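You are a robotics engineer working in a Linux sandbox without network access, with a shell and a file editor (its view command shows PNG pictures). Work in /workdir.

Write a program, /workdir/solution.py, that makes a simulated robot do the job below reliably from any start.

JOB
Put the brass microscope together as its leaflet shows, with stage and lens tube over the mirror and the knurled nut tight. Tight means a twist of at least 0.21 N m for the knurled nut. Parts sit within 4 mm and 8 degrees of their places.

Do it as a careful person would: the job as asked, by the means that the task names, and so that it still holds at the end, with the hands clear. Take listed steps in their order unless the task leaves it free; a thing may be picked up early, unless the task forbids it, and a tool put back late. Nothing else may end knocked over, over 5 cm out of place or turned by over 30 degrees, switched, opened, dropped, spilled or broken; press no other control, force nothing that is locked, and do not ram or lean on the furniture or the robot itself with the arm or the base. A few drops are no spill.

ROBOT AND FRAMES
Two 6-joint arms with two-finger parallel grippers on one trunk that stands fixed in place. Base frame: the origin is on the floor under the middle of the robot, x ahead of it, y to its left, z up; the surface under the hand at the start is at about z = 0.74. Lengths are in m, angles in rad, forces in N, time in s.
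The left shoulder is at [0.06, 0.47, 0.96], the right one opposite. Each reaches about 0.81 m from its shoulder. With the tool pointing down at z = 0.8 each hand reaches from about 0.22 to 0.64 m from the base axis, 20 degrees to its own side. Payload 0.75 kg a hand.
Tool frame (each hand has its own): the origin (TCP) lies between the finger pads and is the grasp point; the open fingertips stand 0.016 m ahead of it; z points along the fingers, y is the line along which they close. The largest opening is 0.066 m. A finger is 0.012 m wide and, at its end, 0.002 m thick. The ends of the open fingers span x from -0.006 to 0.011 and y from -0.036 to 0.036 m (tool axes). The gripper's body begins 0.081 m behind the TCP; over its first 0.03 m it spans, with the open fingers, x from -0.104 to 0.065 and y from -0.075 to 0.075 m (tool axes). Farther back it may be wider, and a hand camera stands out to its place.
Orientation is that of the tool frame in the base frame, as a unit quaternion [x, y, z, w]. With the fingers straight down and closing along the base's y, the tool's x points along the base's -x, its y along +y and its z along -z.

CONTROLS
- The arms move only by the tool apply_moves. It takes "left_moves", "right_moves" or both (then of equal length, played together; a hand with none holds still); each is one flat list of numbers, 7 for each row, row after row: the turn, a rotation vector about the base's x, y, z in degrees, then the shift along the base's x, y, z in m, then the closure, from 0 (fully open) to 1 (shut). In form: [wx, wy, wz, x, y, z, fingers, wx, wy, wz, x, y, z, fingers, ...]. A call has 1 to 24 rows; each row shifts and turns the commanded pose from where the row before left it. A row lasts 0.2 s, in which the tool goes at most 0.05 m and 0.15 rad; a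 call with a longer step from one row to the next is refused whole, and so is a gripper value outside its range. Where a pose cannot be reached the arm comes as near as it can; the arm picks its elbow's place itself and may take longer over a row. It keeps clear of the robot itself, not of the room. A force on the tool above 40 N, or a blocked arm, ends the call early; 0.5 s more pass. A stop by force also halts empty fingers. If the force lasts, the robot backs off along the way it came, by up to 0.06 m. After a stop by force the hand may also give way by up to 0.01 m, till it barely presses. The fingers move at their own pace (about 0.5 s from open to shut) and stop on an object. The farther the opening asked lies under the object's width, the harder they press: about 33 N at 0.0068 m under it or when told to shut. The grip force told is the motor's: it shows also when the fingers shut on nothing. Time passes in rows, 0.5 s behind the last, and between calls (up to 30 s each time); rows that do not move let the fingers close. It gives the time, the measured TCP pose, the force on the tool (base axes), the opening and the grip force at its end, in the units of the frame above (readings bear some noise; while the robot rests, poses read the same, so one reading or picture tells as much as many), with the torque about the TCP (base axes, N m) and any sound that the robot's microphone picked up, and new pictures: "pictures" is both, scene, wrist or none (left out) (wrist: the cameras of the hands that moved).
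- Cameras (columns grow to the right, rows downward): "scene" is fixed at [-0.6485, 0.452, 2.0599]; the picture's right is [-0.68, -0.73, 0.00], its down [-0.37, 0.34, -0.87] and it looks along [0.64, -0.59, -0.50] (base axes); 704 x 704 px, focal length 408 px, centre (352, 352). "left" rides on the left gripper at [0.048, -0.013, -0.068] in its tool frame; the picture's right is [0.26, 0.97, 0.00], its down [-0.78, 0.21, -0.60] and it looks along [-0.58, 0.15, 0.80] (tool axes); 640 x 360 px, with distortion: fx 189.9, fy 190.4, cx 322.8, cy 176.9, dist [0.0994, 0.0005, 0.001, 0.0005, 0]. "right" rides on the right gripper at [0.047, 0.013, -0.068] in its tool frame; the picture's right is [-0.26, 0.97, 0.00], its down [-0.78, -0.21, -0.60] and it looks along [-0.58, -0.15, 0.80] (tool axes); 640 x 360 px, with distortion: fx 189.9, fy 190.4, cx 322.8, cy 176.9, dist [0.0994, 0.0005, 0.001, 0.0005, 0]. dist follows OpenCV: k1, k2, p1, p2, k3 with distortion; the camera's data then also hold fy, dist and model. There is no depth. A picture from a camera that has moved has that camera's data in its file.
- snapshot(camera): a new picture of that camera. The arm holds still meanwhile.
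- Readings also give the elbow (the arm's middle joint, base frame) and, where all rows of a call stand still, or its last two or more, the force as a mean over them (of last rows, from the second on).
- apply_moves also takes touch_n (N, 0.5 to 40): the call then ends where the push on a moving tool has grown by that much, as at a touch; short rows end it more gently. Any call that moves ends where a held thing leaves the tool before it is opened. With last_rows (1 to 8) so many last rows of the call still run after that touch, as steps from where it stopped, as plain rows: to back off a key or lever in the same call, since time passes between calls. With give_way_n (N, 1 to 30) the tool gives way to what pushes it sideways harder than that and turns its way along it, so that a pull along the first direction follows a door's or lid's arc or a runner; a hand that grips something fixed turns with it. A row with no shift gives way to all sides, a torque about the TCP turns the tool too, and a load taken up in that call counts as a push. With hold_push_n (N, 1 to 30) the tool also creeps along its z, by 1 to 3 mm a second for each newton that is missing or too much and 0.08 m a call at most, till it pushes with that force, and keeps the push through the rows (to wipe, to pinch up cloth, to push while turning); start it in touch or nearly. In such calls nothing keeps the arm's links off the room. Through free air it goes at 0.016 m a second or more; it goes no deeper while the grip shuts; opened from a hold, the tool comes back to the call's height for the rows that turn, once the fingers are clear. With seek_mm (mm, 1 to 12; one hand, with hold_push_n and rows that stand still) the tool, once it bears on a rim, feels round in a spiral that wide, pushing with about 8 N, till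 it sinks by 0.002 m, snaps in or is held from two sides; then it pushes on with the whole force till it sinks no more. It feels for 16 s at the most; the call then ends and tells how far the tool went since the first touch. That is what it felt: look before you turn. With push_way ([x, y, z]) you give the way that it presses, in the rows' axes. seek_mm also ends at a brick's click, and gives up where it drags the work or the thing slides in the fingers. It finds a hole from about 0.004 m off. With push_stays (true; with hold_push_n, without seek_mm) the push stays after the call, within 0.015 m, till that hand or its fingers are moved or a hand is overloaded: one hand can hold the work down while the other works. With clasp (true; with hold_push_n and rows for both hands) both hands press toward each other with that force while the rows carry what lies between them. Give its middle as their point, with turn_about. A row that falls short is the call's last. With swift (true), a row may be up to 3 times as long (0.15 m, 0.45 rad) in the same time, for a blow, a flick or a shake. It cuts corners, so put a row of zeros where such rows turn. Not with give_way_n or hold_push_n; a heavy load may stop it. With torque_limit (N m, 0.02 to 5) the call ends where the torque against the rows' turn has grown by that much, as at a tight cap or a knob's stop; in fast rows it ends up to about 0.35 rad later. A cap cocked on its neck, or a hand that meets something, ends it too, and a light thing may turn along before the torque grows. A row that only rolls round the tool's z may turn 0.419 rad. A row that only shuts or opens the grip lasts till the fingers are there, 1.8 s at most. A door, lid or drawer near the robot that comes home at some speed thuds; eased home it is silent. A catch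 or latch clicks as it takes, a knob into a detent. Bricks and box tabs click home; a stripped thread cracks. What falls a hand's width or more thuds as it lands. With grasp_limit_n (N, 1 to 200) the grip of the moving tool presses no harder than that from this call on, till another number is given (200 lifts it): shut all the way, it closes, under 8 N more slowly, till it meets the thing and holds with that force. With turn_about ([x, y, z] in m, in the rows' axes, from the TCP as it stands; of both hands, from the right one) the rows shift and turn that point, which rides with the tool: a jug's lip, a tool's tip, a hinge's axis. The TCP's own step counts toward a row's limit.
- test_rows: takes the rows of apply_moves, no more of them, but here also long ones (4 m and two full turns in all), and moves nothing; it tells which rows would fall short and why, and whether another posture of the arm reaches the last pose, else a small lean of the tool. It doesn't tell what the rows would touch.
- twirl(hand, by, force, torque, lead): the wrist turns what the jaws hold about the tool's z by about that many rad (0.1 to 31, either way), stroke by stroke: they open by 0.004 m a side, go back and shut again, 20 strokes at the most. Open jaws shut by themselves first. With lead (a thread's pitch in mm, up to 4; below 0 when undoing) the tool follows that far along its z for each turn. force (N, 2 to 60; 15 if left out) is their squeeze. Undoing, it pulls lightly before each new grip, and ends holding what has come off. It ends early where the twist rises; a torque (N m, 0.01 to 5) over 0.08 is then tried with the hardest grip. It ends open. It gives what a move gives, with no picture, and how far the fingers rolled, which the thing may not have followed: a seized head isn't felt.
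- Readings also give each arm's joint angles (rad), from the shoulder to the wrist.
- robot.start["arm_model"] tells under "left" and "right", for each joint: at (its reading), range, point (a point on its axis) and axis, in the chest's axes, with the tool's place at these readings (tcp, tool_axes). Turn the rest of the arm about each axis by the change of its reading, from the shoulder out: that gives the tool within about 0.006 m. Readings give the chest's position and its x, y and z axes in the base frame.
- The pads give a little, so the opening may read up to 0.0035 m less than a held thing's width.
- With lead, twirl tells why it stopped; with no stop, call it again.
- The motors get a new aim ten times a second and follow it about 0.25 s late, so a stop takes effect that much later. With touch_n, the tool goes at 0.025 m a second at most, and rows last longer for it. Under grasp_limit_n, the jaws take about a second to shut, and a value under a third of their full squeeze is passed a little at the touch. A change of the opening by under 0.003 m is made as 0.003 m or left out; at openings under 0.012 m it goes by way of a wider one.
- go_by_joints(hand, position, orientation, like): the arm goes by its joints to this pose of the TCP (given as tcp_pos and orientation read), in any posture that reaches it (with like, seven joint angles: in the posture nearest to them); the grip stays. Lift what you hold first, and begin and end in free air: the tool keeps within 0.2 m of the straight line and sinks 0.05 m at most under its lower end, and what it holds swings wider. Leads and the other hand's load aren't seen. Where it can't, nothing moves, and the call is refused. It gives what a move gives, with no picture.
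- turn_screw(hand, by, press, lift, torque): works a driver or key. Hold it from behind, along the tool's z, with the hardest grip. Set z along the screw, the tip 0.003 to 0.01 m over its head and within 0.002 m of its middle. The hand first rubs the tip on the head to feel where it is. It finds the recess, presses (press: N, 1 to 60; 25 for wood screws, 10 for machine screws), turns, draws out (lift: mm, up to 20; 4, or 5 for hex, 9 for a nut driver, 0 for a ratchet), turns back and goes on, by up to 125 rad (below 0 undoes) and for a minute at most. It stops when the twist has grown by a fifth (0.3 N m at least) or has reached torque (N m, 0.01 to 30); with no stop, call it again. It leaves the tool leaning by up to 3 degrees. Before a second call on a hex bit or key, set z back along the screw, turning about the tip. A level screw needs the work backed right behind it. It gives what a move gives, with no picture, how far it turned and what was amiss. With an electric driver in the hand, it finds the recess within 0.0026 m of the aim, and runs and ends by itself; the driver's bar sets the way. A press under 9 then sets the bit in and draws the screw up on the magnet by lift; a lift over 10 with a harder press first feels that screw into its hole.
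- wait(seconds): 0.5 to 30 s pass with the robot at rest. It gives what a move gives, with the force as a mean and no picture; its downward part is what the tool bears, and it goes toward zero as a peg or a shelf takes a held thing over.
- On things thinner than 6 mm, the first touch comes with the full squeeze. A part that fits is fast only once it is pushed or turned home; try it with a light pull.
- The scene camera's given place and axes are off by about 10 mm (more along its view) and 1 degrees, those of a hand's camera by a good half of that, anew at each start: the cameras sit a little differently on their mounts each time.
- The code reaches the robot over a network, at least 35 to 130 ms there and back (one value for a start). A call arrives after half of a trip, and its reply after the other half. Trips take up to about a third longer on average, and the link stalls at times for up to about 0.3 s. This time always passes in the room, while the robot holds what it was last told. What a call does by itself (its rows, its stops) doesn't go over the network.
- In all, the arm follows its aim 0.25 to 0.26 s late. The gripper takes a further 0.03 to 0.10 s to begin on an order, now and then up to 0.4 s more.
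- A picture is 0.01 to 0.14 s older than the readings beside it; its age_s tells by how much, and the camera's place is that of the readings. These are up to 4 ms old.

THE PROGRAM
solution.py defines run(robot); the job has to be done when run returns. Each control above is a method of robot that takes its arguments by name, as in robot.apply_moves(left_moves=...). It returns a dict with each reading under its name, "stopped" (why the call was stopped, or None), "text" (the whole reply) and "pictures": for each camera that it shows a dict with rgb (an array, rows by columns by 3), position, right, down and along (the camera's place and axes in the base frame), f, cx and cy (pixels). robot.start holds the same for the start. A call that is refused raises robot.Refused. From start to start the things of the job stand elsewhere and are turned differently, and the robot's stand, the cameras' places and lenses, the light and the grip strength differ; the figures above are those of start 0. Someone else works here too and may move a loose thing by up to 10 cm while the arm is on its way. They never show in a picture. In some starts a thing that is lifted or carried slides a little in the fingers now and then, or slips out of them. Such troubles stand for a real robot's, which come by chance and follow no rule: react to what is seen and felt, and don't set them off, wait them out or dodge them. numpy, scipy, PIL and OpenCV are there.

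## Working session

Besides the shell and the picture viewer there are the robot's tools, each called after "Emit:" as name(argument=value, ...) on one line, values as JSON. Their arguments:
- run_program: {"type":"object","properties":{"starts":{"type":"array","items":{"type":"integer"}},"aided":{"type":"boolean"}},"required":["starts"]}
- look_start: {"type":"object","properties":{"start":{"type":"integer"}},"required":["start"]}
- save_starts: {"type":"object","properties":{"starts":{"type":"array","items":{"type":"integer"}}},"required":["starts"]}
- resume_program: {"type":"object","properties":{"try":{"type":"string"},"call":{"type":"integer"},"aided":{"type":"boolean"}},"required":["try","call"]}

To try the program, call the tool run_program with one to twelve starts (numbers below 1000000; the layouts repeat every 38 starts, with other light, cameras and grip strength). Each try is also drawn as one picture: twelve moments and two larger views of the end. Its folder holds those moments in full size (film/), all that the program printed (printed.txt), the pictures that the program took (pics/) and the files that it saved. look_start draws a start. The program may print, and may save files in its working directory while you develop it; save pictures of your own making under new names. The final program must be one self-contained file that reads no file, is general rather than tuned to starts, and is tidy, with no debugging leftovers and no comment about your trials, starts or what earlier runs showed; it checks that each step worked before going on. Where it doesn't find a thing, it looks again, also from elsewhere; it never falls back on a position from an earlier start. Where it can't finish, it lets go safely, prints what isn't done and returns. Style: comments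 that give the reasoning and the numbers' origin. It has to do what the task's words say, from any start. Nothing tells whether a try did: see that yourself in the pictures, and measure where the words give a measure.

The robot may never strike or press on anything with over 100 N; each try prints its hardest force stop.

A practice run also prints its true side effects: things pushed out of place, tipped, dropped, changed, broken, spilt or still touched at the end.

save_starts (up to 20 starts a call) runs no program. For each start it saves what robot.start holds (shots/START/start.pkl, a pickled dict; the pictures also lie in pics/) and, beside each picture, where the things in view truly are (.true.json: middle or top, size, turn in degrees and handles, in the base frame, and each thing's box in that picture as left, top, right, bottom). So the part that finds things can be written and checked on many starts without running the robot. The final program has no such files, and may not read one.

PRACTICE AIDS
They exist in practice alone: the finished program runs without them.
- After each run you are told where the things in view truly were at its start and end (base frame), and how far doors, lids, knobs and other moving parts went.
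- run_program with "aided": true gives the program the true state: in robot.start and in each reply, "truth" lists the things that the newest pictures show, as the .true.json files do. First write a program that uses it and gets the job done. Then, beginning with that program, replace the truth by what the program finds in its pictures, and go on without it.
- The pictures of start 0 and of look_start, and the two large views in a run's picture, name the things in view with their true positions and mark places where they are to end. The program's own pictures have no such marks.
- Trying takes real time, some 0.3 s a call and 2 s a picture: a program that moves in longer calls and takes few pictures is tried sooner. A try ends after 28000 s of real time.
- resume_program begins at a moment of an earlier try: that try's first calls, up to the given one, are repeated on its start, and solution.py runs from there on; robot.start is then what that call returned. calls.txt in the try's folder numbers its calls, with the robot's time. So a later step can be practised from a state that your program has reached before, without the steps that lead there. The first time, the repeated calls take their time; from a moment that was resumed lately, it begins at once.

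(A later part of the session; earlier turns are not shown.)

View /workdir/pics/o.png

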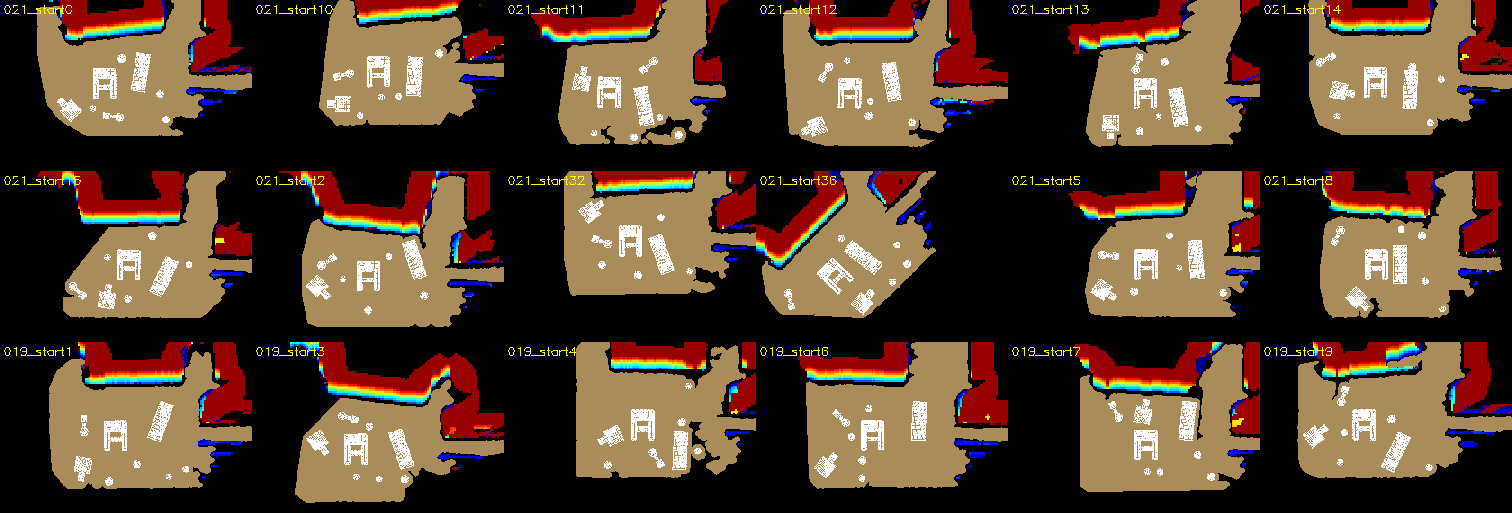

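```bash
cd /workdir; grep -l twirl dev/*.py; cat dev/e12.py dev/e11.py; cat runs/020_start6/dbg.txt | head -70; grep -A3 -E "stroke" runs/019_start1/dbg.txt | cut -c1-260 | head -50
```

```text
dev/e5.py
dev/e9.py
def run(robot):
    R=Rec(robot); rig=Rig(R); h=rig.hands['right']; h.closure=1.0
    def show(tag,r=None):
        r=h.play([],rest=2,picture=True); R.snapshot(camera='scene'); n,f,a=(R.T[TN[k]] for k in ('nut','foot','arm'))
        print(tag,'roll %.1f'%(h.joints[5]/DEG),'tw %.2f'%h.twist,'gap %.1f'%(h.gap*1000),(h.reading[:3,3]*1000).round(1),'F',r['right_ft_force'],'nut',n['yaw'],n['centre'],'foot',f['yaw'],f['centre'],f['tilt'],'arm',a['yaw'],a['tilt'],r.get('sound'))
    try:
        h.shut(7); show('light')
        for k in range(9):
            h.roll(0.2,0.1,rest=1); t=h.twist; show('l %.2f'%t)
        h.shut(200); show('hard')
        for k in range(16):
            h.roll(0.05,rest=1); t=h.twist; show('h %.2f'%t)
        for k in range(12):
            h.roll(-0.05,rest=1); t=h.twist; show('b %.2f'%t)
    except Trouble as e: print(e)
    R.save()
def run(robot):
    R=Rec(robot); rig=Rig(R); h=rig.hands['left']; h.closure=1.0
    K=np.array([75,170,150,65,100,25.])
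    def foot():
        h.play([],rest=1,picture=True); t=R.T[TN['foot']]; return true_pose('foot',t)
    F0=foot(); T0=h.reading.copy(); C0=h.command.copy(); print(T0)
    d=np.array([-0.85,0.5,0]); gone=0
    try:
      for dist,pace in ((0.0,0.005),(0.005,0.005),(0.005,0.005),(0.005,0.005),(0.01,0.005),(0.01,0.005),(0.02,0.005)):
        cs=[]
        for s in np.arange(0,dist+1e-6,pace):
            T=moved(T0,np.r_[0,0,0,d*(gone+s)]); q=h.arm.joints(T)
            tau=h.arm.slopes(q).T@np.r_[0,0,0,T[:3,:3].T@d*11]
            cs.append(h.arm.tool(q+tau/K))
        gone+=dist
        r=h.play(list(straight(h.command,cs[0],0.01)[1:])+cs[1:],rest=1)
        F=foot()
        print('tool',difference(T0,h.reading)*U,'foot',difference(F0,F)*U,h.gap,'F',r['left_ft_force'],r['left_gripper_force'])
    except Trouble as e: print(e)
    R.save()
light roll -154.8 tw -0.03 gap 29.3 [365.7  -8.1 897.1] F [3.5, 3.6, 3.7] nut -75.0 [0.366, -0.004, 0.882] foot -57.0 [0.331, -0.027, 0.814] 0 arm -59.0 0 None
l -0.12 roll -143.6 tw -0.12 gap 28.9 [364.5  -8.4 897.2] F [-3.7, -6.5, 0.5] nut -80.0 [0.366, -0.004, 0.882] foot -57.0 [0.331, -0.027, 0.814] 0 arm -59.0 0 None
l -0.11 roll -132.1 tw -0.11 gap 28.9 [364.4  -8.1 897.1] F [-3.4, -5.0, -1.0] nut -91.0 [0.366, -0.004, 0.882] foot -57.0 [0.331, -0.027, 0.814] 0 arm -59.0 0 None
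l -0.10 roll -120.4 tw -0.09 gap 28.9 [364.5  -8.1 897.2] F [-0.4, -0.2, 1.2] nut -102.0 [0.366, -0.004, 0.882] foot -57.0 [0.331, -0.027, 0.814] 0 arm -59.0 0 None
l -0.14 roll -109.0 tw -0.09 gap 28.9 [364.6  -7.8 897.2] F [3.3, 3.0, 2.3] nut -113.0 [0.366, -0.004, 0.881] foot -57.0 [0.331, -0.027, 0.814] 0 arm -59.0 0 None
l -0.15 roll -97.7 tw -0.13 gap 28.9 [364.5  -7.6 897.2] F [-4.7, -8.2, 0.1] nut -124.0 [0.366, -0.004, 0.881] foot -57.0 [0.331, -0.027, 0.814] 0 arm -59.0 0 None
l -0.19 roll -85.7 tw -0.14 gap 29.3 [364.1  -6.6 897.3] F [2.6, 1.9, 2.5] nut -132.0 [0.366, -0.004, 0.881] foot -57.0 [0.331, -0.027, 0.814] 0 arm -59.0 0 None
l -0.16 roll -74.5 tw -0.15 gap 29.6 [365.   -6.9 897.6] F [-0.2, -2.9, 2.3] nut -132.0 [0.366, -0.004, 0.881] foot -57.0 [0.331, -0.027, 0.814] 0 arm -59.0 0 None
l -0.10 roll -62.7 tw -0.09 gap 28.9 [365.   -6.8 897.7] F [-4.4, -6.9, -0.7] nut -132.0 [0.366, -0.004, 0.881] foot -57.0 [0.331, -0.027, 0.814] 0 arm -59.0 0 None
l -0.19 roll -51.7 tw -0.14 gap 29.3 [365.1  -6.1 897.8] F [2.6, 3.2, 1.0] nut -134.0 [0.366, -0.004, 0.881] foot -57.0 [0.331, -0.027, 0.814] 0 arm -59.0 0 None
hard roll -51.4 tw -0.16 gap 28.9 [365.1  -6.1 897.8] F [-0.9, -0.3, 0.5] nut -134.0 [0.366, -0.004, 0.881] foot -57.0 [0.331, -0.027, 0.814] 0 arm -59.0 0 None
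h -0.26 roll -48.9 tw -0.22 gap 28.9 [365.2  -6.  897.8] F [-4.3, -5.9, -2.8] nut -137.0 [0.366, -0.004, 0.881] foot -57.0 [0.331, -0.027, 0.814] 0 arm -59.0 0 None
h -0.32 roll -45.9 tw -0.19 gap 28.9 [365.3  -6.  897.8] F [-0.8, -3.1, -0.3] nut -140.0 [0.366, -0.004, 0.881] foot -57.0 [0.331, -0.027, 0.814] 0 arm -59.0 0 None
h -0.32 roll -43.1 tw -0.26 gap 28.9 [365.5  -5.9 897.8] F [3.7, 4.4, 2.3] nut -142.0 [0.366, -0.004, 0.881] foot -57.0 [0.331, -0.027, 0.814] 0 arm -60.0 0 None
h -0.35 roll -40.6 tw -0.28 gap 28.9 [365.4  -6.  897.8] F [-2.6, -4.7, -0.1] nut -145.0 [0.366, -0.004, 0.881] foot -57.0 [0.331, -0.027, 0.814] 0 arm -60.0 0 None
h -0.37 roll -37.4 tw -0.29 gap 28.9 [365.6  -6.2 897.8] F [-2.3, -4.5, 0.3] nut -147.0 [0.366, -0.004, 0.881] foot -57.0 [0.331, -0.027, 0.814] 0 arm -60.0 0 None
h -0.36 roll -34.5 tw -0.20 gap 28.9 [365.6  -6.5 897.8] F [4.8, 5.9, 2.6] nut -147.0 [0.366, -0.004, 0.881] foot -57.0 [0.331, -0.027, 0.814] 0 arm -60.0 0 None
h -0.33 roll -31.8 tw -0.26 gap 28.9 [365.6  -6.1 897.7] F [0.2, -1.8, -0.8] nut -147.0 [0.366, -0.004, 0.881] foot -57.0 [0.331, -0.027, 0.814] 0 arm -60.0 0 None
h -0.27 roll -29.0 tw -0.21 gap 28.9 [365.7  -6.7 897.7] F [-2.5, -5.8, 0.0] nut -147.0 [0.366, -0.004, 0.881] foot -57.0 [0.331, -0.027, 0.814] 0 arm -60.0 0 None
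h -0.19 roll -25.8 tw -0.12 gap 28.9 [365.9  -6.8 897.7] F [6.1, 5.9, 3.7] nut -147.0 [0.366, -0.004, 0.881] foot -57.0 [0.331, -0.027, 0.814] 0 arm -60.0 0 None
h -0.15 roll -23.0 tw -0.13 gap 28.9 [366.   -6.3 897.6] F [5.8, 7.0, 4.9] nut -147.0 [0.366, -0.004, 0.881] foot -57.0 [0.331, -0.027, 0.814] 0 arm -60.0 0 None
h -0.10 roll -20.1 tw -0.03 gap 28.5 [365.9  -7.  897.6] F [-2.9, -6.8, 0.2] nut -147.0 [0.366, -0.004, 0.881] foot -57.0 [0.331, -0.027, 0.814] 0 arm -60.0 0 None
h -0.17 roll -17.4 tw -0.14 gap 28.5 [366.1  -6.3 897.6] F [5.9, 7.2, 4.9] nut -147.0 [0.366, -0.004, 0.881] foot -57.0 [0.331, -0.027, 0.814] 0 arm -60.0 0 None
h -0.33 roll -14.6 tw -0.27 gap 28.1 [366.   -7.  897.5] F [-2.4, -5.8, -0.7] nut -148.0 [0.366, -0.004, 0.881] foot -57.0 [0.331, -0.027, 0.814] 0 arm -60.0 0 None
h -0.43 roll -11.8 tw -0.26 gap 28.5 [366.1  -7.4 897.5] F [4.0, 2.2, 2.7] nut -149.0 [0.366, -0.004, 0.881] foot -57.0 [0.331, -0.027, 0.814] 0 arm -60.0 0 None
h -0.45 roll -9.1 tw -0.25 gap 28.5 [366.   -7.7 897.6] F [3.1, 1.5, 2.0] nut -150.0 [0.366, -0.004, 0.881] foot -57.0 [0.331, -0.027, 0.814] 0 arm -60.0 0 None
h -0.51 roll -6.4 tw -0.36 gap 28.5 [366.   -7.9 897.7] F [3.4, 2.6, 3.2] nut -152.0 [0.366, -0.004, 0.881] foot -57.0 [0.331, -0.027, 0.814] 0 arm -60.0 0 None
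b 0.16 roll -7.4 tw 0.10 gap 28.5 [365.8  -8.2 897.7] F [-4.1, -7.3, 0.9] nut -152.0 [0.366, -0.004, 0.881] foot -57.0 [0.331, -0.027, 0.814] 0 arm -60.0 0 None
b 0.26 roll -10.2 tw 0.17 gap 28.1 [366.   -7.6 897.7] F [0.7, 0.3, 1.9] nut -152.0 [0.366, -0.004, 0.881] foot -57.0 [0.331, -0.027, 0.814] 0 arm -60.0 0 None
b 0.41 roll -13.3 tw 0.26 gap 28.5 [366.1  -7.3 897.6] F [0.6, 0.9, 2.0] nut -151.0 [0.366, -0.004, 0.881] foot -57.0 [0.331, -0.027, 0.814] 0 arm -60.0 0 None
b 0.31 roll -15.9 tw 0.16 gap 28.5 [366.   -7.4 897.6] F [-1.1, -1.6, 0.8] nut -149.0 [0.366, -0.004, 0.881] foot -57.0 [0.331, -0.027, 0.814] 0 arm -60.0 0 None
b 0.36 roll -19.0 tw 0.21 gap 28.5 [366.   -7.4 897.7] F [-0.9, -2.7, -0.3] nut -146.0 [0.366, -0.004, 0.881] foot -57.0 [0.331, -0.027, 0.814] 0 arm -60.0 0 None
b 0.26 roll -21.7 tw 0.23 gap 28.5 [365.9  -7.4 897.7] F [-1.1, -1.8, 0.5] nut -143.0 [0.366, -0.004, 0.881] foot -57.0 [0.331, -0.027, 0.814] 0 arm -60.0 0 None
b 0.26 roll -24.7 tw 0.17 gap 28.5 [365.9  -7.4 897.6] F [-1.0, 0.1, 0.6] nut -140.0 [0.366, -0.004, 0.881] foot -57.0 [0.331, -0.027, 0.814] 0 arm -60.0 0 None
b 0.24 roll -27.6 tw 0.18 gap 28.5 [365.9  -7.4 897.6] F [2.0, 1.4, 1.8] nut -137.0 [0.366, -0.004, 0.881] foot -57.0 [0.331, -0.027, 0.814] 0 arm -60.0 0 None
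b 0.20 roll -30.4 tw 0.17 gap 28.5 [365.9  -7.4 897.6] F [5.4, 5.9, 4.6] nut -134.0 [0.366, -0.004, 0.881] foot -57.0 [0.331, -0.027, 0.814] 0 arm -59.0 0 None
b 0.15 roll -33.5 tw 0.14 gap 28.5 [365.8  -7.4 897.6] F [4.9, 5.2, 5.3] nut -131.0 [0.366, -0.004, 0.881] foot -57.0 [0.331, -0.027, 0.814] 0 arm -59.0 0 None
b 0.19 roll -36.4 tw 0.14 gap 28.5 [365.8  -7.4 897.5] F [3.5, 5.0, 4.5] nut -128.0 [0.366, -0.004, 0.881] foot -57.0 [0.331, -0.027, 0.814] 0 arm -59.0 0 None
b 0.14 roll -39.1 tw 0.12 gap 28.5 [365.8  -7.4 897.5] F [4.2, 4.3, 3.6] nut -126.0 [0.366, -0.004, 0.881] foot -57.0 [0.331, -0.027, 0.814] 0 arm -59.0 0 None
```

```bash
cd /workdir; grep -n -B6 -A10 twirl dev/e9.py | cut -c1-220; for r in runs/01[2-9]*; do echo $r $(cat $r/dbg.txt $r/printed.txt 2>/dev/null | grep -c -i twirl); done | grep -v " 0"; grep -h -i -A2 twirl runs/01[0-9]*/printed.txt runs/01[0-9]*/dbg.txt 2>/dev/null | cut -c1-330 | head -14; ls runs/019_start1; cut -c1-200 runs/019_start9/printed.txt | tail -22; tail -n 40 runs/019_start9/dbg.txt | cut -c1-250
```

```text
130-        (c,G,yaw),side=min(P,key=lambda x:x[0][0])
131-        hand=rig.hands[side]
132-        for o in rig.hands.values():
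133-            if o is not hand: park(o)
134-        pick(rig,hand,n,G); insert(rig,hand,n,yaw)
135-        if n=='nut':
136:            R.tag='twirl'
137-            for k in range(4):
138:                r=rig.call('twirl',hand=side,by=10,force=15,torque=0.3,lead=1.5); print('  TWIRL',len(R.log)-1,extra(r),hand.place[:3,3]*1000); hand.command=hand.reading
139-                hand.closure=1-hand.gap/FULL_GAP; rig.picture(hand); print('   ',R.T[TN['nut']],R.T[TN['foot']])
140-        release(rig,hand,n)
141-    for h in rig.hands.values(): park(h)
runs/013_start14 5
runs/013_start40 7
  TWIRL 288 {'stopped': None, 'time': 569.6, 'fingers rolled': 4.765, 'strokes': 5} [481.86 123.15 872.67]
    {'name': 'knurled nut', 'centre': [0.481, 0.12, 0.888], 'size': [0.03, 0.03, 0.015], 'yaw': -58.0, 'tilt': 0, 'foot_top_z': [0.88, 0.895]} {'name': 'microscope foot', 'centre': [0.447, 0.095, 0.814], 'size': [0.1, 0.135, 0.149], 'yaw': -53.0, 'tilt': 0, 'foot_top_z': [0.74, 0.888]}
  TWIRL 290 {'stopped': None, 'time': 645.5, 'fingers rolled': 3.403, 'strokes': 4} [483.97 119.18 875.96]
    {'name': 'knurled nut', 'centre': [0.481, 0.12, 0.887], 'size': [0.03, 0.03, 0.015], 'yaw': 69.0, 'tilt': 0, 'foot_top_z': [0.88, 0.895]} {'name': 'microscope foot', 'centre': [0.448, 0.095, 0.814], 'size': [0.1, 0.135, 0.149], 'yaw': -53.0, 'tilt': 0, 'foot_top_z': [0.74, 0.888]}
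  TWIRL 292 {'stopped': None, 'time': 731.2, 'fingers rolled': 2.513, 'strokes': 4} [486.45 121.59 864.47]
    {'name': 'knurled nut', 'centre': [0.477, 0.124, 0.887], 'size': [0.03, 0.03, 0.015], 'yaw': -88.0, 'tilt': 0, 'foot_top_z': [0.879, 0.894]} {'name': 'microscope foot', 'centre': [0.443, 0.099, 0.814], 'size': [0.1, 0.135, 0.149], 'yaw': -54.0, 'tilt': 0, 'foot_top_z': [0.74, 0.888]}
   STOP 294 twirl the twist at the wrist rose to the torque asked for []
  TWIRL 294 {'stopped': 'the twist at the wrist rose to the torque asked for', 'time': 805.8, 'fingers rolled': 0.733, 'strokes': 2} [484.89 126.63 846.25]
    {'name': 'knurled nut', 'centre': [0.482, 0.123, 0.887], 'size': [0.03, 0.03, 0.015], 'yaw': -93.0, 'tilt': 0, 'foot_top_z': [0.879, 0.894]} {'name': 'microscope foot', 'centre': [0.445, 0.101, 0.814], 'size': [0.1, 0.135, 0.149], 'yaw': -59.0, 'tilt': 0, 'foot_top_z': [0.74, 0.888]}
  look 301 foot:0.40/415/18 block:0.90/150/2 mirror:0.18/71/0 stage:0.55/294/26 arm:0.11/243/1 nut:0.59/76/1 tube:0.86/195/4
--
  TWIRL 379 {'stopped': None, 'time': 696.4, 'fingers rolled': 2.67, 'strokes': 5} [460.06  85.86 872.42]
    {'name': 'knurled nut', 'centre': [0.456, 0.087, 0.888], 'size': [0.03, 0.03, 0.015], 'yaw': -162.0, 'tilt': 0, 'foot_top_z': [0.881, 0.896]} {'name': 'microscope foot', 'centre': [0.413, 0.088, 0.814], 'size': [0.1, 0.135, 0.149], 'yaw': -90.0, 'tilt': 0, 'foot_top_z': [0.74, 0.888]}
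   STOP 381 twirl the arm has no room for the strokes []
calls.txt
dbg.txt
film
film.png
fits.pkl
log.pkl
pics
printed.txt
solution.py
states.pkl
FIND nut {'name': 'knurled nut', 'centre': [0.514, 0.148, 0.887], 'size': [0.03, 0.03, 0.015], 'yaw': -118.0, 'tilt': 0, 'foot_top_z': [0.879, 0.894]}
MOVE 431 left nut seat lean 5 [ -0.04  -0.01  -2.3  -16.05  -8.54   2.43]
   STOP 446 apply_moves stopped in row 3 (left hand): the held thing left the tool; the commanded pose is now the measured one []
TROUBLE 447 the nut slipped out of the fingers
FIND nut {'name': 'knurled nut', 'centre': [0.516, 0.151, 0.887], 'size': [0.03, 0.03, 0.015], 'yaw': -117.0, 'tilt': 0, 'foot_top_z': [0.879, 0.894]}
MOVE 462 left nut seat lean 5 [ -0.04  -0.01  -3.29 -18.   -11.5    2.44]
   STOP 482 apply_moves stopped in row 3 (left hand): the held thing left the tool; the commanded pose is now the measured one []
TROUBLE 483 the nut slipped out of the fingers
FIND nut {'name': 'knurled nut', 'centre': [0.516, 0.151, 0.887], 'size': [0.03, 0.03, 0.015], 'yaw': -116.0, 'tilt': 0, 'foot_top_z': [0.879, 0.894]}
MOVE 499 left nut seat lean 5 [ -0.04  -0.02  -4.28 -17.97 -11.41   2.44]
   STOP 514 apply_moves stopped in row 4 (left hand): the held thing left the tool; the commanded pose is now the measured one []
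TROUBLE 515 the nut slipped out of the fingers
FIND nut {'name': 'knurled nut', 'centre': [0.518, 0.154, 0.887], 'size': [0.03, 0.03, 0.015], 'yaw': -115.0, 'tilt': 0, 'foot_top_z': [0.879, 0.894]}
MOVE 532 left nut seat lean 5 [ -0.04  -0.01   9.72 -19.91 -14.39   2.45]
   STOP 547 apply_moves stopped in row 4 (left hand): the held thing left the tool; the commanded pose is now the measured one []
TROUBLE 548 the nut slipped out of the fingers
FIND nut {'name': 'knurled nut', 'centre': [0.527, 0.154, 0.887], 'size': [0.03, 0.03, 0.015], 'yaw': -115.0, 'tilt': 0, 'foot_top_z': [0.879, 0.894]}
MOVE 565 left nut seat lean 10 [ -0.04  -0.02  -5.29 -28.76 -14.53   2.45]
   STOP 579 apply_moves stopped in row 5 (left hand): the held thing left the tool; the commanded pose is now the measured one []
TROUBLE 580 the nut slipped out of the fingers
Traceback (most recent call last):
  File "solution.py", line 1848, in run
    try: job.work(); print('DONE',len(R.log),'cpu',time.process_time()-t0)
         ~~~~~~~~^^
  File "solution.py", line 1804, in work
    self.park(hand)
    ~~~~~~~~~^^^^^^
  File "solution.py", line 1428, in park
    self.travel(hand, tool)
    ~~~~~~~~~~~^^^^^^^^^^^^
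  File "solution.py", line 1422, in travel
    hand.follow(way, 0.025 if carried else 0.04)
    ~~~~~~~~~~~^^^^^^^^^^^^^^^^^^^^^^^^^^^^^^^^^
  File "solution.py", line 888, in follow
    self.play(commands, rest=2)
    ~~~~~~~~~^^^^^^^^^^^^^^^^^^
  File "solution.py", line 859, in play
    raise Trouble(f"the {self.holds} slipped out of the fingers", self.holds)
<run_path>.Trouble: the nut slipped out of the fingers
```

```bash
cd /workdir; for s in 1 3 4 6 7 9; do echo "== $s"; grep -E -A1 "stroke" runs/019_start$s/dbg.txt | cut -c1-235 | sed "s/'name': 'knurled nut', //; s/'size': [^]]*], //" | head -16; done; grep -E "^(MOVE|TROUBLE|EXIT|DONE)" runs/019_start[1347]/dbg.txt | cut -c10-130 | head -70
```

```text
== 1
== 3
== 4
== 6
   stroke 0 401 [-0.91  0.07 -0.79] gap 0.0293 nut z [  0.44  -0.17 142.04] {'centre': [0.367, -0.004, 0.889], 'yaw': -117.0, 'tilt': 0, 'foot_top_z': [0.881, 0.897]}
       None 2.699902992823902 -0.08534997609921434
   stroke 1 417 [-0.57  0.12  1.32] gap 0.0285 nut z [  0.36  -0.37 140.82] {'centre': [0.366, -0.004, 0.888], 'yaw': -66.0, 'tilt': 0, 'foot_top_z': [0.88, 0.895]}
       None 2.7011488672095436 -0.08746146306115662
   stroke 2 426 [-0.32 -0.69 -0.75] gap 0.0289 nut z [  0.27  -0.2  139.69] {'centre': [0.366, -0.004, 0.887], 'yaw': -16.0, 'tilt': 0, 'foot_top_z': [0.879, 0.894]}
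       None 2.693256069232153 -0.08127850884283758
   stroke 3 434 [ 0.81  0.47 -0.88] gap 0.0293 nut z [  0.21  -0.07 138.76] {'centre': [0.366, -0.004, 0.886], 'yaw': 42.0, 'tilt': 0, 'foot_top_z': [0.878, 0.893]}
       None 2.6905522804487316 -0.10993578385047521
   stroke 4 443 [-0.75  0.61  0.42] gap 0.0289 nut z [  0.14  -0.16 137.76] {'centre': [0.366, -0.004, 0.885], 'yaw': 102.0, 'tilt': 0, 'foot_top_z': [0.877, 0.892]}
       None 2.682654358805371 -0.08375903263359778
   stroke 5 454 [-0.25 -0.04 -3.36] gap 0.0289 nut z [  0.04  -0.15 136.99] {'centre': [0.366, -0.004, 0.884], 'yaw': 168.0, 'tilt': 0, 'foot_top_z': [0.876, 0.891]}
       None 2.6885169418433716 -0.09848889475650502
   stroke 6 465 [-0.9  -0.09 -1.98] gap 0.0293 nut z [  0.09  -0.17 135.84] {'centre': [0.366, -0.004, 0.883], 'yaw': -138.0, 'tilt': 0, 'foot_top_z': [0.875, 0.89]}
       None 2.689734007842298 -0.09654588104063937
   stroke 7 476 [-0.39  0.65 -1.18] gap 0.0289 nut z [  0.24  -0.39 134.44] {'centre': [0.366, -0.004, 0.882], 'yaw': -74.0, 'tilt': 0, 'foot_top_z': [0.874, 0.889]}
   STOP 476 apply_moves stopped in row 8 (right hand): the torque grew by the amount asked; the commanded pose is now the measured one []
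== 7
   stroke 0 421 [ 0.38 -0.74  0.58] gap 0.0294 nut z [  0.47   0.2  142.31] {'centre': [0.433, -0.092, 0.889], 'yaw': 16.0, 'tilt': 0, 'foot_top_z': [0.881, 0.896]}
       None 2.7028088763184526 -0.08432721333394405
   stroke 1 430 [ 0.07 -0.18  0.07] gap 0.0293 nut z [  0.47   0.14 140.63] {'centre': [0.433, -0.092, 0.888], 'yaw': 69.0, 'tilt': 0, 'foot_top_z': [0.88, 0.895]}
       None 2.692881581904933 -0.11953385266000792
   stroke 2 438 [-0.87  0.46  0.56] gap 0.0285 nut z [  0.47   0.21 139.22] {'centre': [0.433, -0.092, 0.887], 'yaw': 119.0, 'tilt': 0, 'foot_top_z': [0.879, 0.894]}
       None 2.689653933097593 -0.11123085617985563
   stroke 3 446 [0.45 0.31 1.18] gap 0.0293 nut z [  0.4    0.22 138.21] {'centre': [0.433, -0.092, 0.886], 'yaw': 170.0, 'tilt': 0, 'foot_top_z': [0.878, 0.893]}
       None 2.6916989425749303 -0.1019919980515014
   stroke 4 455 [ 0.05  0.6  -2.37] gap 0.0293 nut z [  0.4    0.24 137.28] {'centre': [0.433, -0.092, 0.885], 'yaw': -129.0, 'tilt': 0, 'foot_top_z': [0.877, 0.892]}
       None 2.6902280854055682 -0.0795506225173266
   stroke 5 471 [ 0.16 -0.87 -0.58] gap 0.0289 nut z [  0.47   0.19 136.34] {'centre': [0.434, -0.094, 0.884], 'yaw': -68.0, 'tilt': 0, 'foot_top_z': [0.876, 0.891]}
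       None 2.697809201603415 -0.08712532248246008
   stroke 6 481 [-0.08  0.65  0.21] gap 0.0291 nut z [  0.53   0.26 135.12] {'centre': [0.434, -0.094, 0.883], 'yaw': -8.0, 'tilt': 0, 'foot_top_z': [0.875, 0.89]}
       None 2.689524716695273 -0.06630320014202128
   stroke 7 491 [-0.53  0.84  0.1 ] gap 0.0287 nut z [  0.68   0.14 133.9 ] {'centre': [0.432, -0.094, 0.882], 'yaw': 68.0, 'tilt': 0, 'foot_top_z': [0.874, 0.889]}
   STOP 491 apply_moves stopped in row 11 (right hand): the held thing left the tool; the commanded pose is now the measured one []
== 9
   stroke 0 370 [-0.15 -0.83 -3.64] gap 0.0294 nut z [  0.82  -0.08 141.8 ] {'centre': [0.5, 0.139, 0.889], 'yaw': 122.0, 'tilt': 0, 'foot_top_z': [0.881, 0.896]}
       None -2.692290231903792 -0.10726465748445135
   stroke 1 380 [ 0.59 -0.25 -0.21] gap 0.0283 nut z [  0.5   -0.1  141.99] {'centre': [0.501, 0.144, 0.888], 'yaw': -174.0, 'tilt': 0, 'foot_top_z': [0.88, 0.895]}
       None -2.692978133146638 -0.1317623487361746
start1/dbg.txt:MOVE 42 left foot table lean 15 [   0.   -0.   15. -100.   20.    0.]
start1/dbg.txt:MOVE 96 right mirror seat lean 20 [  -0.94    0.79   21.06 -120.51  182.33  -15.62]
start1/dbg.txt:TROUBLE 116 the foot isn't where it was
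start1/dbg.txt:MOVE 129 right mirror seat lean 21 [  10.64  -17.51   69.11   85.92  536.28 -249.84]
start1/dbg.txt:MOVE 191 left mirror seat lean 15 [ -1.     0.11 -58.3    0.79   0.47  -1.51]
start1/dbg.txt:MOVE 221 left stage seat lean 10 [  -0.      0.01 -139.39  127.33 -153.73   64.09]
start1/dbg.txt:TROUBLE 223 the stage isn't where it was
start1/dbg.txt:MOVE 234 left stage seat lean 5 [   0.01    0.12 -154.46  135.25 -135.07   63.87]
start1/dbg.txt:TROUBLE 255 the foot isn't where it was
start3/dbg.txt:MOVE 41 left foot table lean 0 [ -0.  -0.  15. -40. -80.   0.]
start3/dbg.txt:MOVE 83 right mirror seat lean 15 [  0.94  -0.42 -17.45  -3.58 121.71 -15.17]
start3/dbg.txt:TROUBLE 105 the foot isn't where it was
start3/dbg.txt:MOVE 116 right mirror seat lean 14 [  22.14    3.63 -164.72   75.1   481.23 -253.87]
start3/dbg.txt:TROUBLE 120 the foot isn't where it was
start3/dbg.txt:MOVE 133 right mirror block lean 11 [ -10.86    7.91   92.6    72.38  363.12 -233.15]
start3/dbg.txt:MOVE 162 right mirror seat lean 15 [ -1.09   0.02 100.72   5.01 121.73 -24.02]
start3/dbg.txt:TROUBLE 165 the mirror isn't where it was
start3/dbg.txt:MOVE 176 right mirror seat lean 15 [  0.04   0.04 101.55  -7.58 129.32 -15.02]
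start3/dbg.txt:TROUBLE 196 the foot isn't where it was
start3/dbg.txt:MOVE 208 right mirror seat lean 16 [  -0.38  -15.23   15.03   88.44  480.3  -248.65]
start3/dbg.txt:TROUBLE 212 the foot isn't where it was
start3/dbg.txt:MOVE 225 right mirror seat lean 16 [  -0.58  -15.27   14.75   87.51  479.02 -249.3 ]
start3/dbg.txt:TROUBLE 229 the foot isn't where it was
start3/dbg.txt:MOVE 241 right mirror seat lean 16 [  -0.54  -15.34   14.98   90.23  478.12 -248.89]
start3/dbg.txt:TROUBLE 245 the foot isn't where it was
start3/dbg.txt:DONE 247 cpu 17.269164222999997
start4/dbg.txt:MOVE 40 right arm table lean 0 [   0.01   -0.04   -2.89  116.02 -202.92   -0.32]
start4/dbg.txt:MOVE 76 right foot table lean 45 [   0.    0.    0. -140.  -40.    0.]
start4/dbg.txt:TROUBLE 87 the foot isn't where it was
start4/dbg.txt:MOVE 102 right foot table lean 45 [   0.    0.    0. -140.  -40.    0.]
start4/dbg.txt:TROUBLE 115 the foot isn't where it was
start4/dbg.txt:MOVE 130 right foot table lean 45 [   0.    0.    0. -140.  -40.    0.]
start4/dbg.txt:TROUBLE 142 the foot isn't where it was
start4/dbg.txt:MOVE 157 right foot table lean 45 [   0.    0.    0. -140.  -40.    0.]
start4/dbg.txt:TROUBLE 169 the foot isn't where it was
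start4/dbg.txt:MOVE 184 right foot table lean 45 [   0.    0.    0. -140.  -40.    0.]
start4/dbg.txt:TROUBLE 197 the foot isn't where it was
start4/dbg.txt:MOVE 211 right foot table lean 45 [   0.    0.    0. -140.  -40.    0.]
start4/dbg.txt:TROUBLE 225 the foot isn't where it was
start4/dbg.txt:MOVE 239 right foot table lean 45 [   0.    0.    0. -140.  -40.    0.]
start4/dbg.txt:TROUBLE 253 the foot isn't where it was
start4/dbg.txt:DONE 254 cpu 20.67132078
start7/dbg.txt:MOVE 41 right stage table lean 45 [   0.     -0.03  103.57 -318.34 -142.08    0.23]
start7/dbg.txt:MOVE 78 right foot table lean 25 [  0.   0.   0. -20. -80.   0.]
start7/dbg.txt:MOVE 114 right mirror seat lean 15 [  0.07  -0.59  -9.35 -89.53 101.65 -14.37]
start7/dbg.txt:MOVE 166 right stage seat lean 0 [ -0.15   0.02 -90.54 152.42  63.41  64.4 ]
start7/dbg.txt:MOVE 229 right column seat lean 0 [  0.08  -0.   -16.5  139.91 -72.83  82.14]
start7/dbg.txt:MOVE 282 left arm table lean 15 [  -0.04    0.04   33.82 -308.82  -94.77    0.16]
start7/dbg.txt:MOVE 316 right arm seat lean 10 [   0.06    0.02  -59.53  150.41 -133.31  116.16]
start7/dbg.txt:MOVE 361 right nut seat lean 0 [ -0.03   0.02  21.79  65.67 150.15 141.48]
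start7/dbg.txt:TROUBLE 584 the nut isn't where it was
start7/dbg.txt:MOVE 599 right nut seat lean 5 [  0.04  -0.03   4.82 -12.03  -2.21   7.41]
start7/dbg.txt:TROUBLE 615 the nut slipped out of the fingers
start7/dbg.txt:MOVE 632 right nut seat lean 5 [  0.04  -0.03   4.83 -13.13  -1.09   7.4 ]
start7/dbg.txt:TROUBLE 649 the nut slipped out of the fingers
start7/dbg.txt:MOVE 666 right nut seat lean 5 [  0.04  -0.03   5.85 -13.18  -0.99   7.4 ]
start7/dbg.txt:TROUBLE 683 the nut slipped out of the fingers
start7/dbg.txt:MOVE 699 right nut seat lean 5 [  0.04  -0.03   5.86 -14.28   0.03   7.4 ]
start7/dbg.txt:TROUBLE 714 the nut slipped out of the fingers
start7/dbg.txt:MOVE 731 right nut seat lean 5 [  0.04  -0.03   5.86 -14.33   0.09   7.4 ]
start7/dbg.txt:TROUBLE 746 the nut slipped out of the fingers
start7/dbg.txt:MOVE 763 right nut seat lean 5 [  0.04  -0.04   5.86 -15.43   0.17   7.4 ]
start7/dbg.txt:TROUBLE 778 the nut slipped out of the fingers
```

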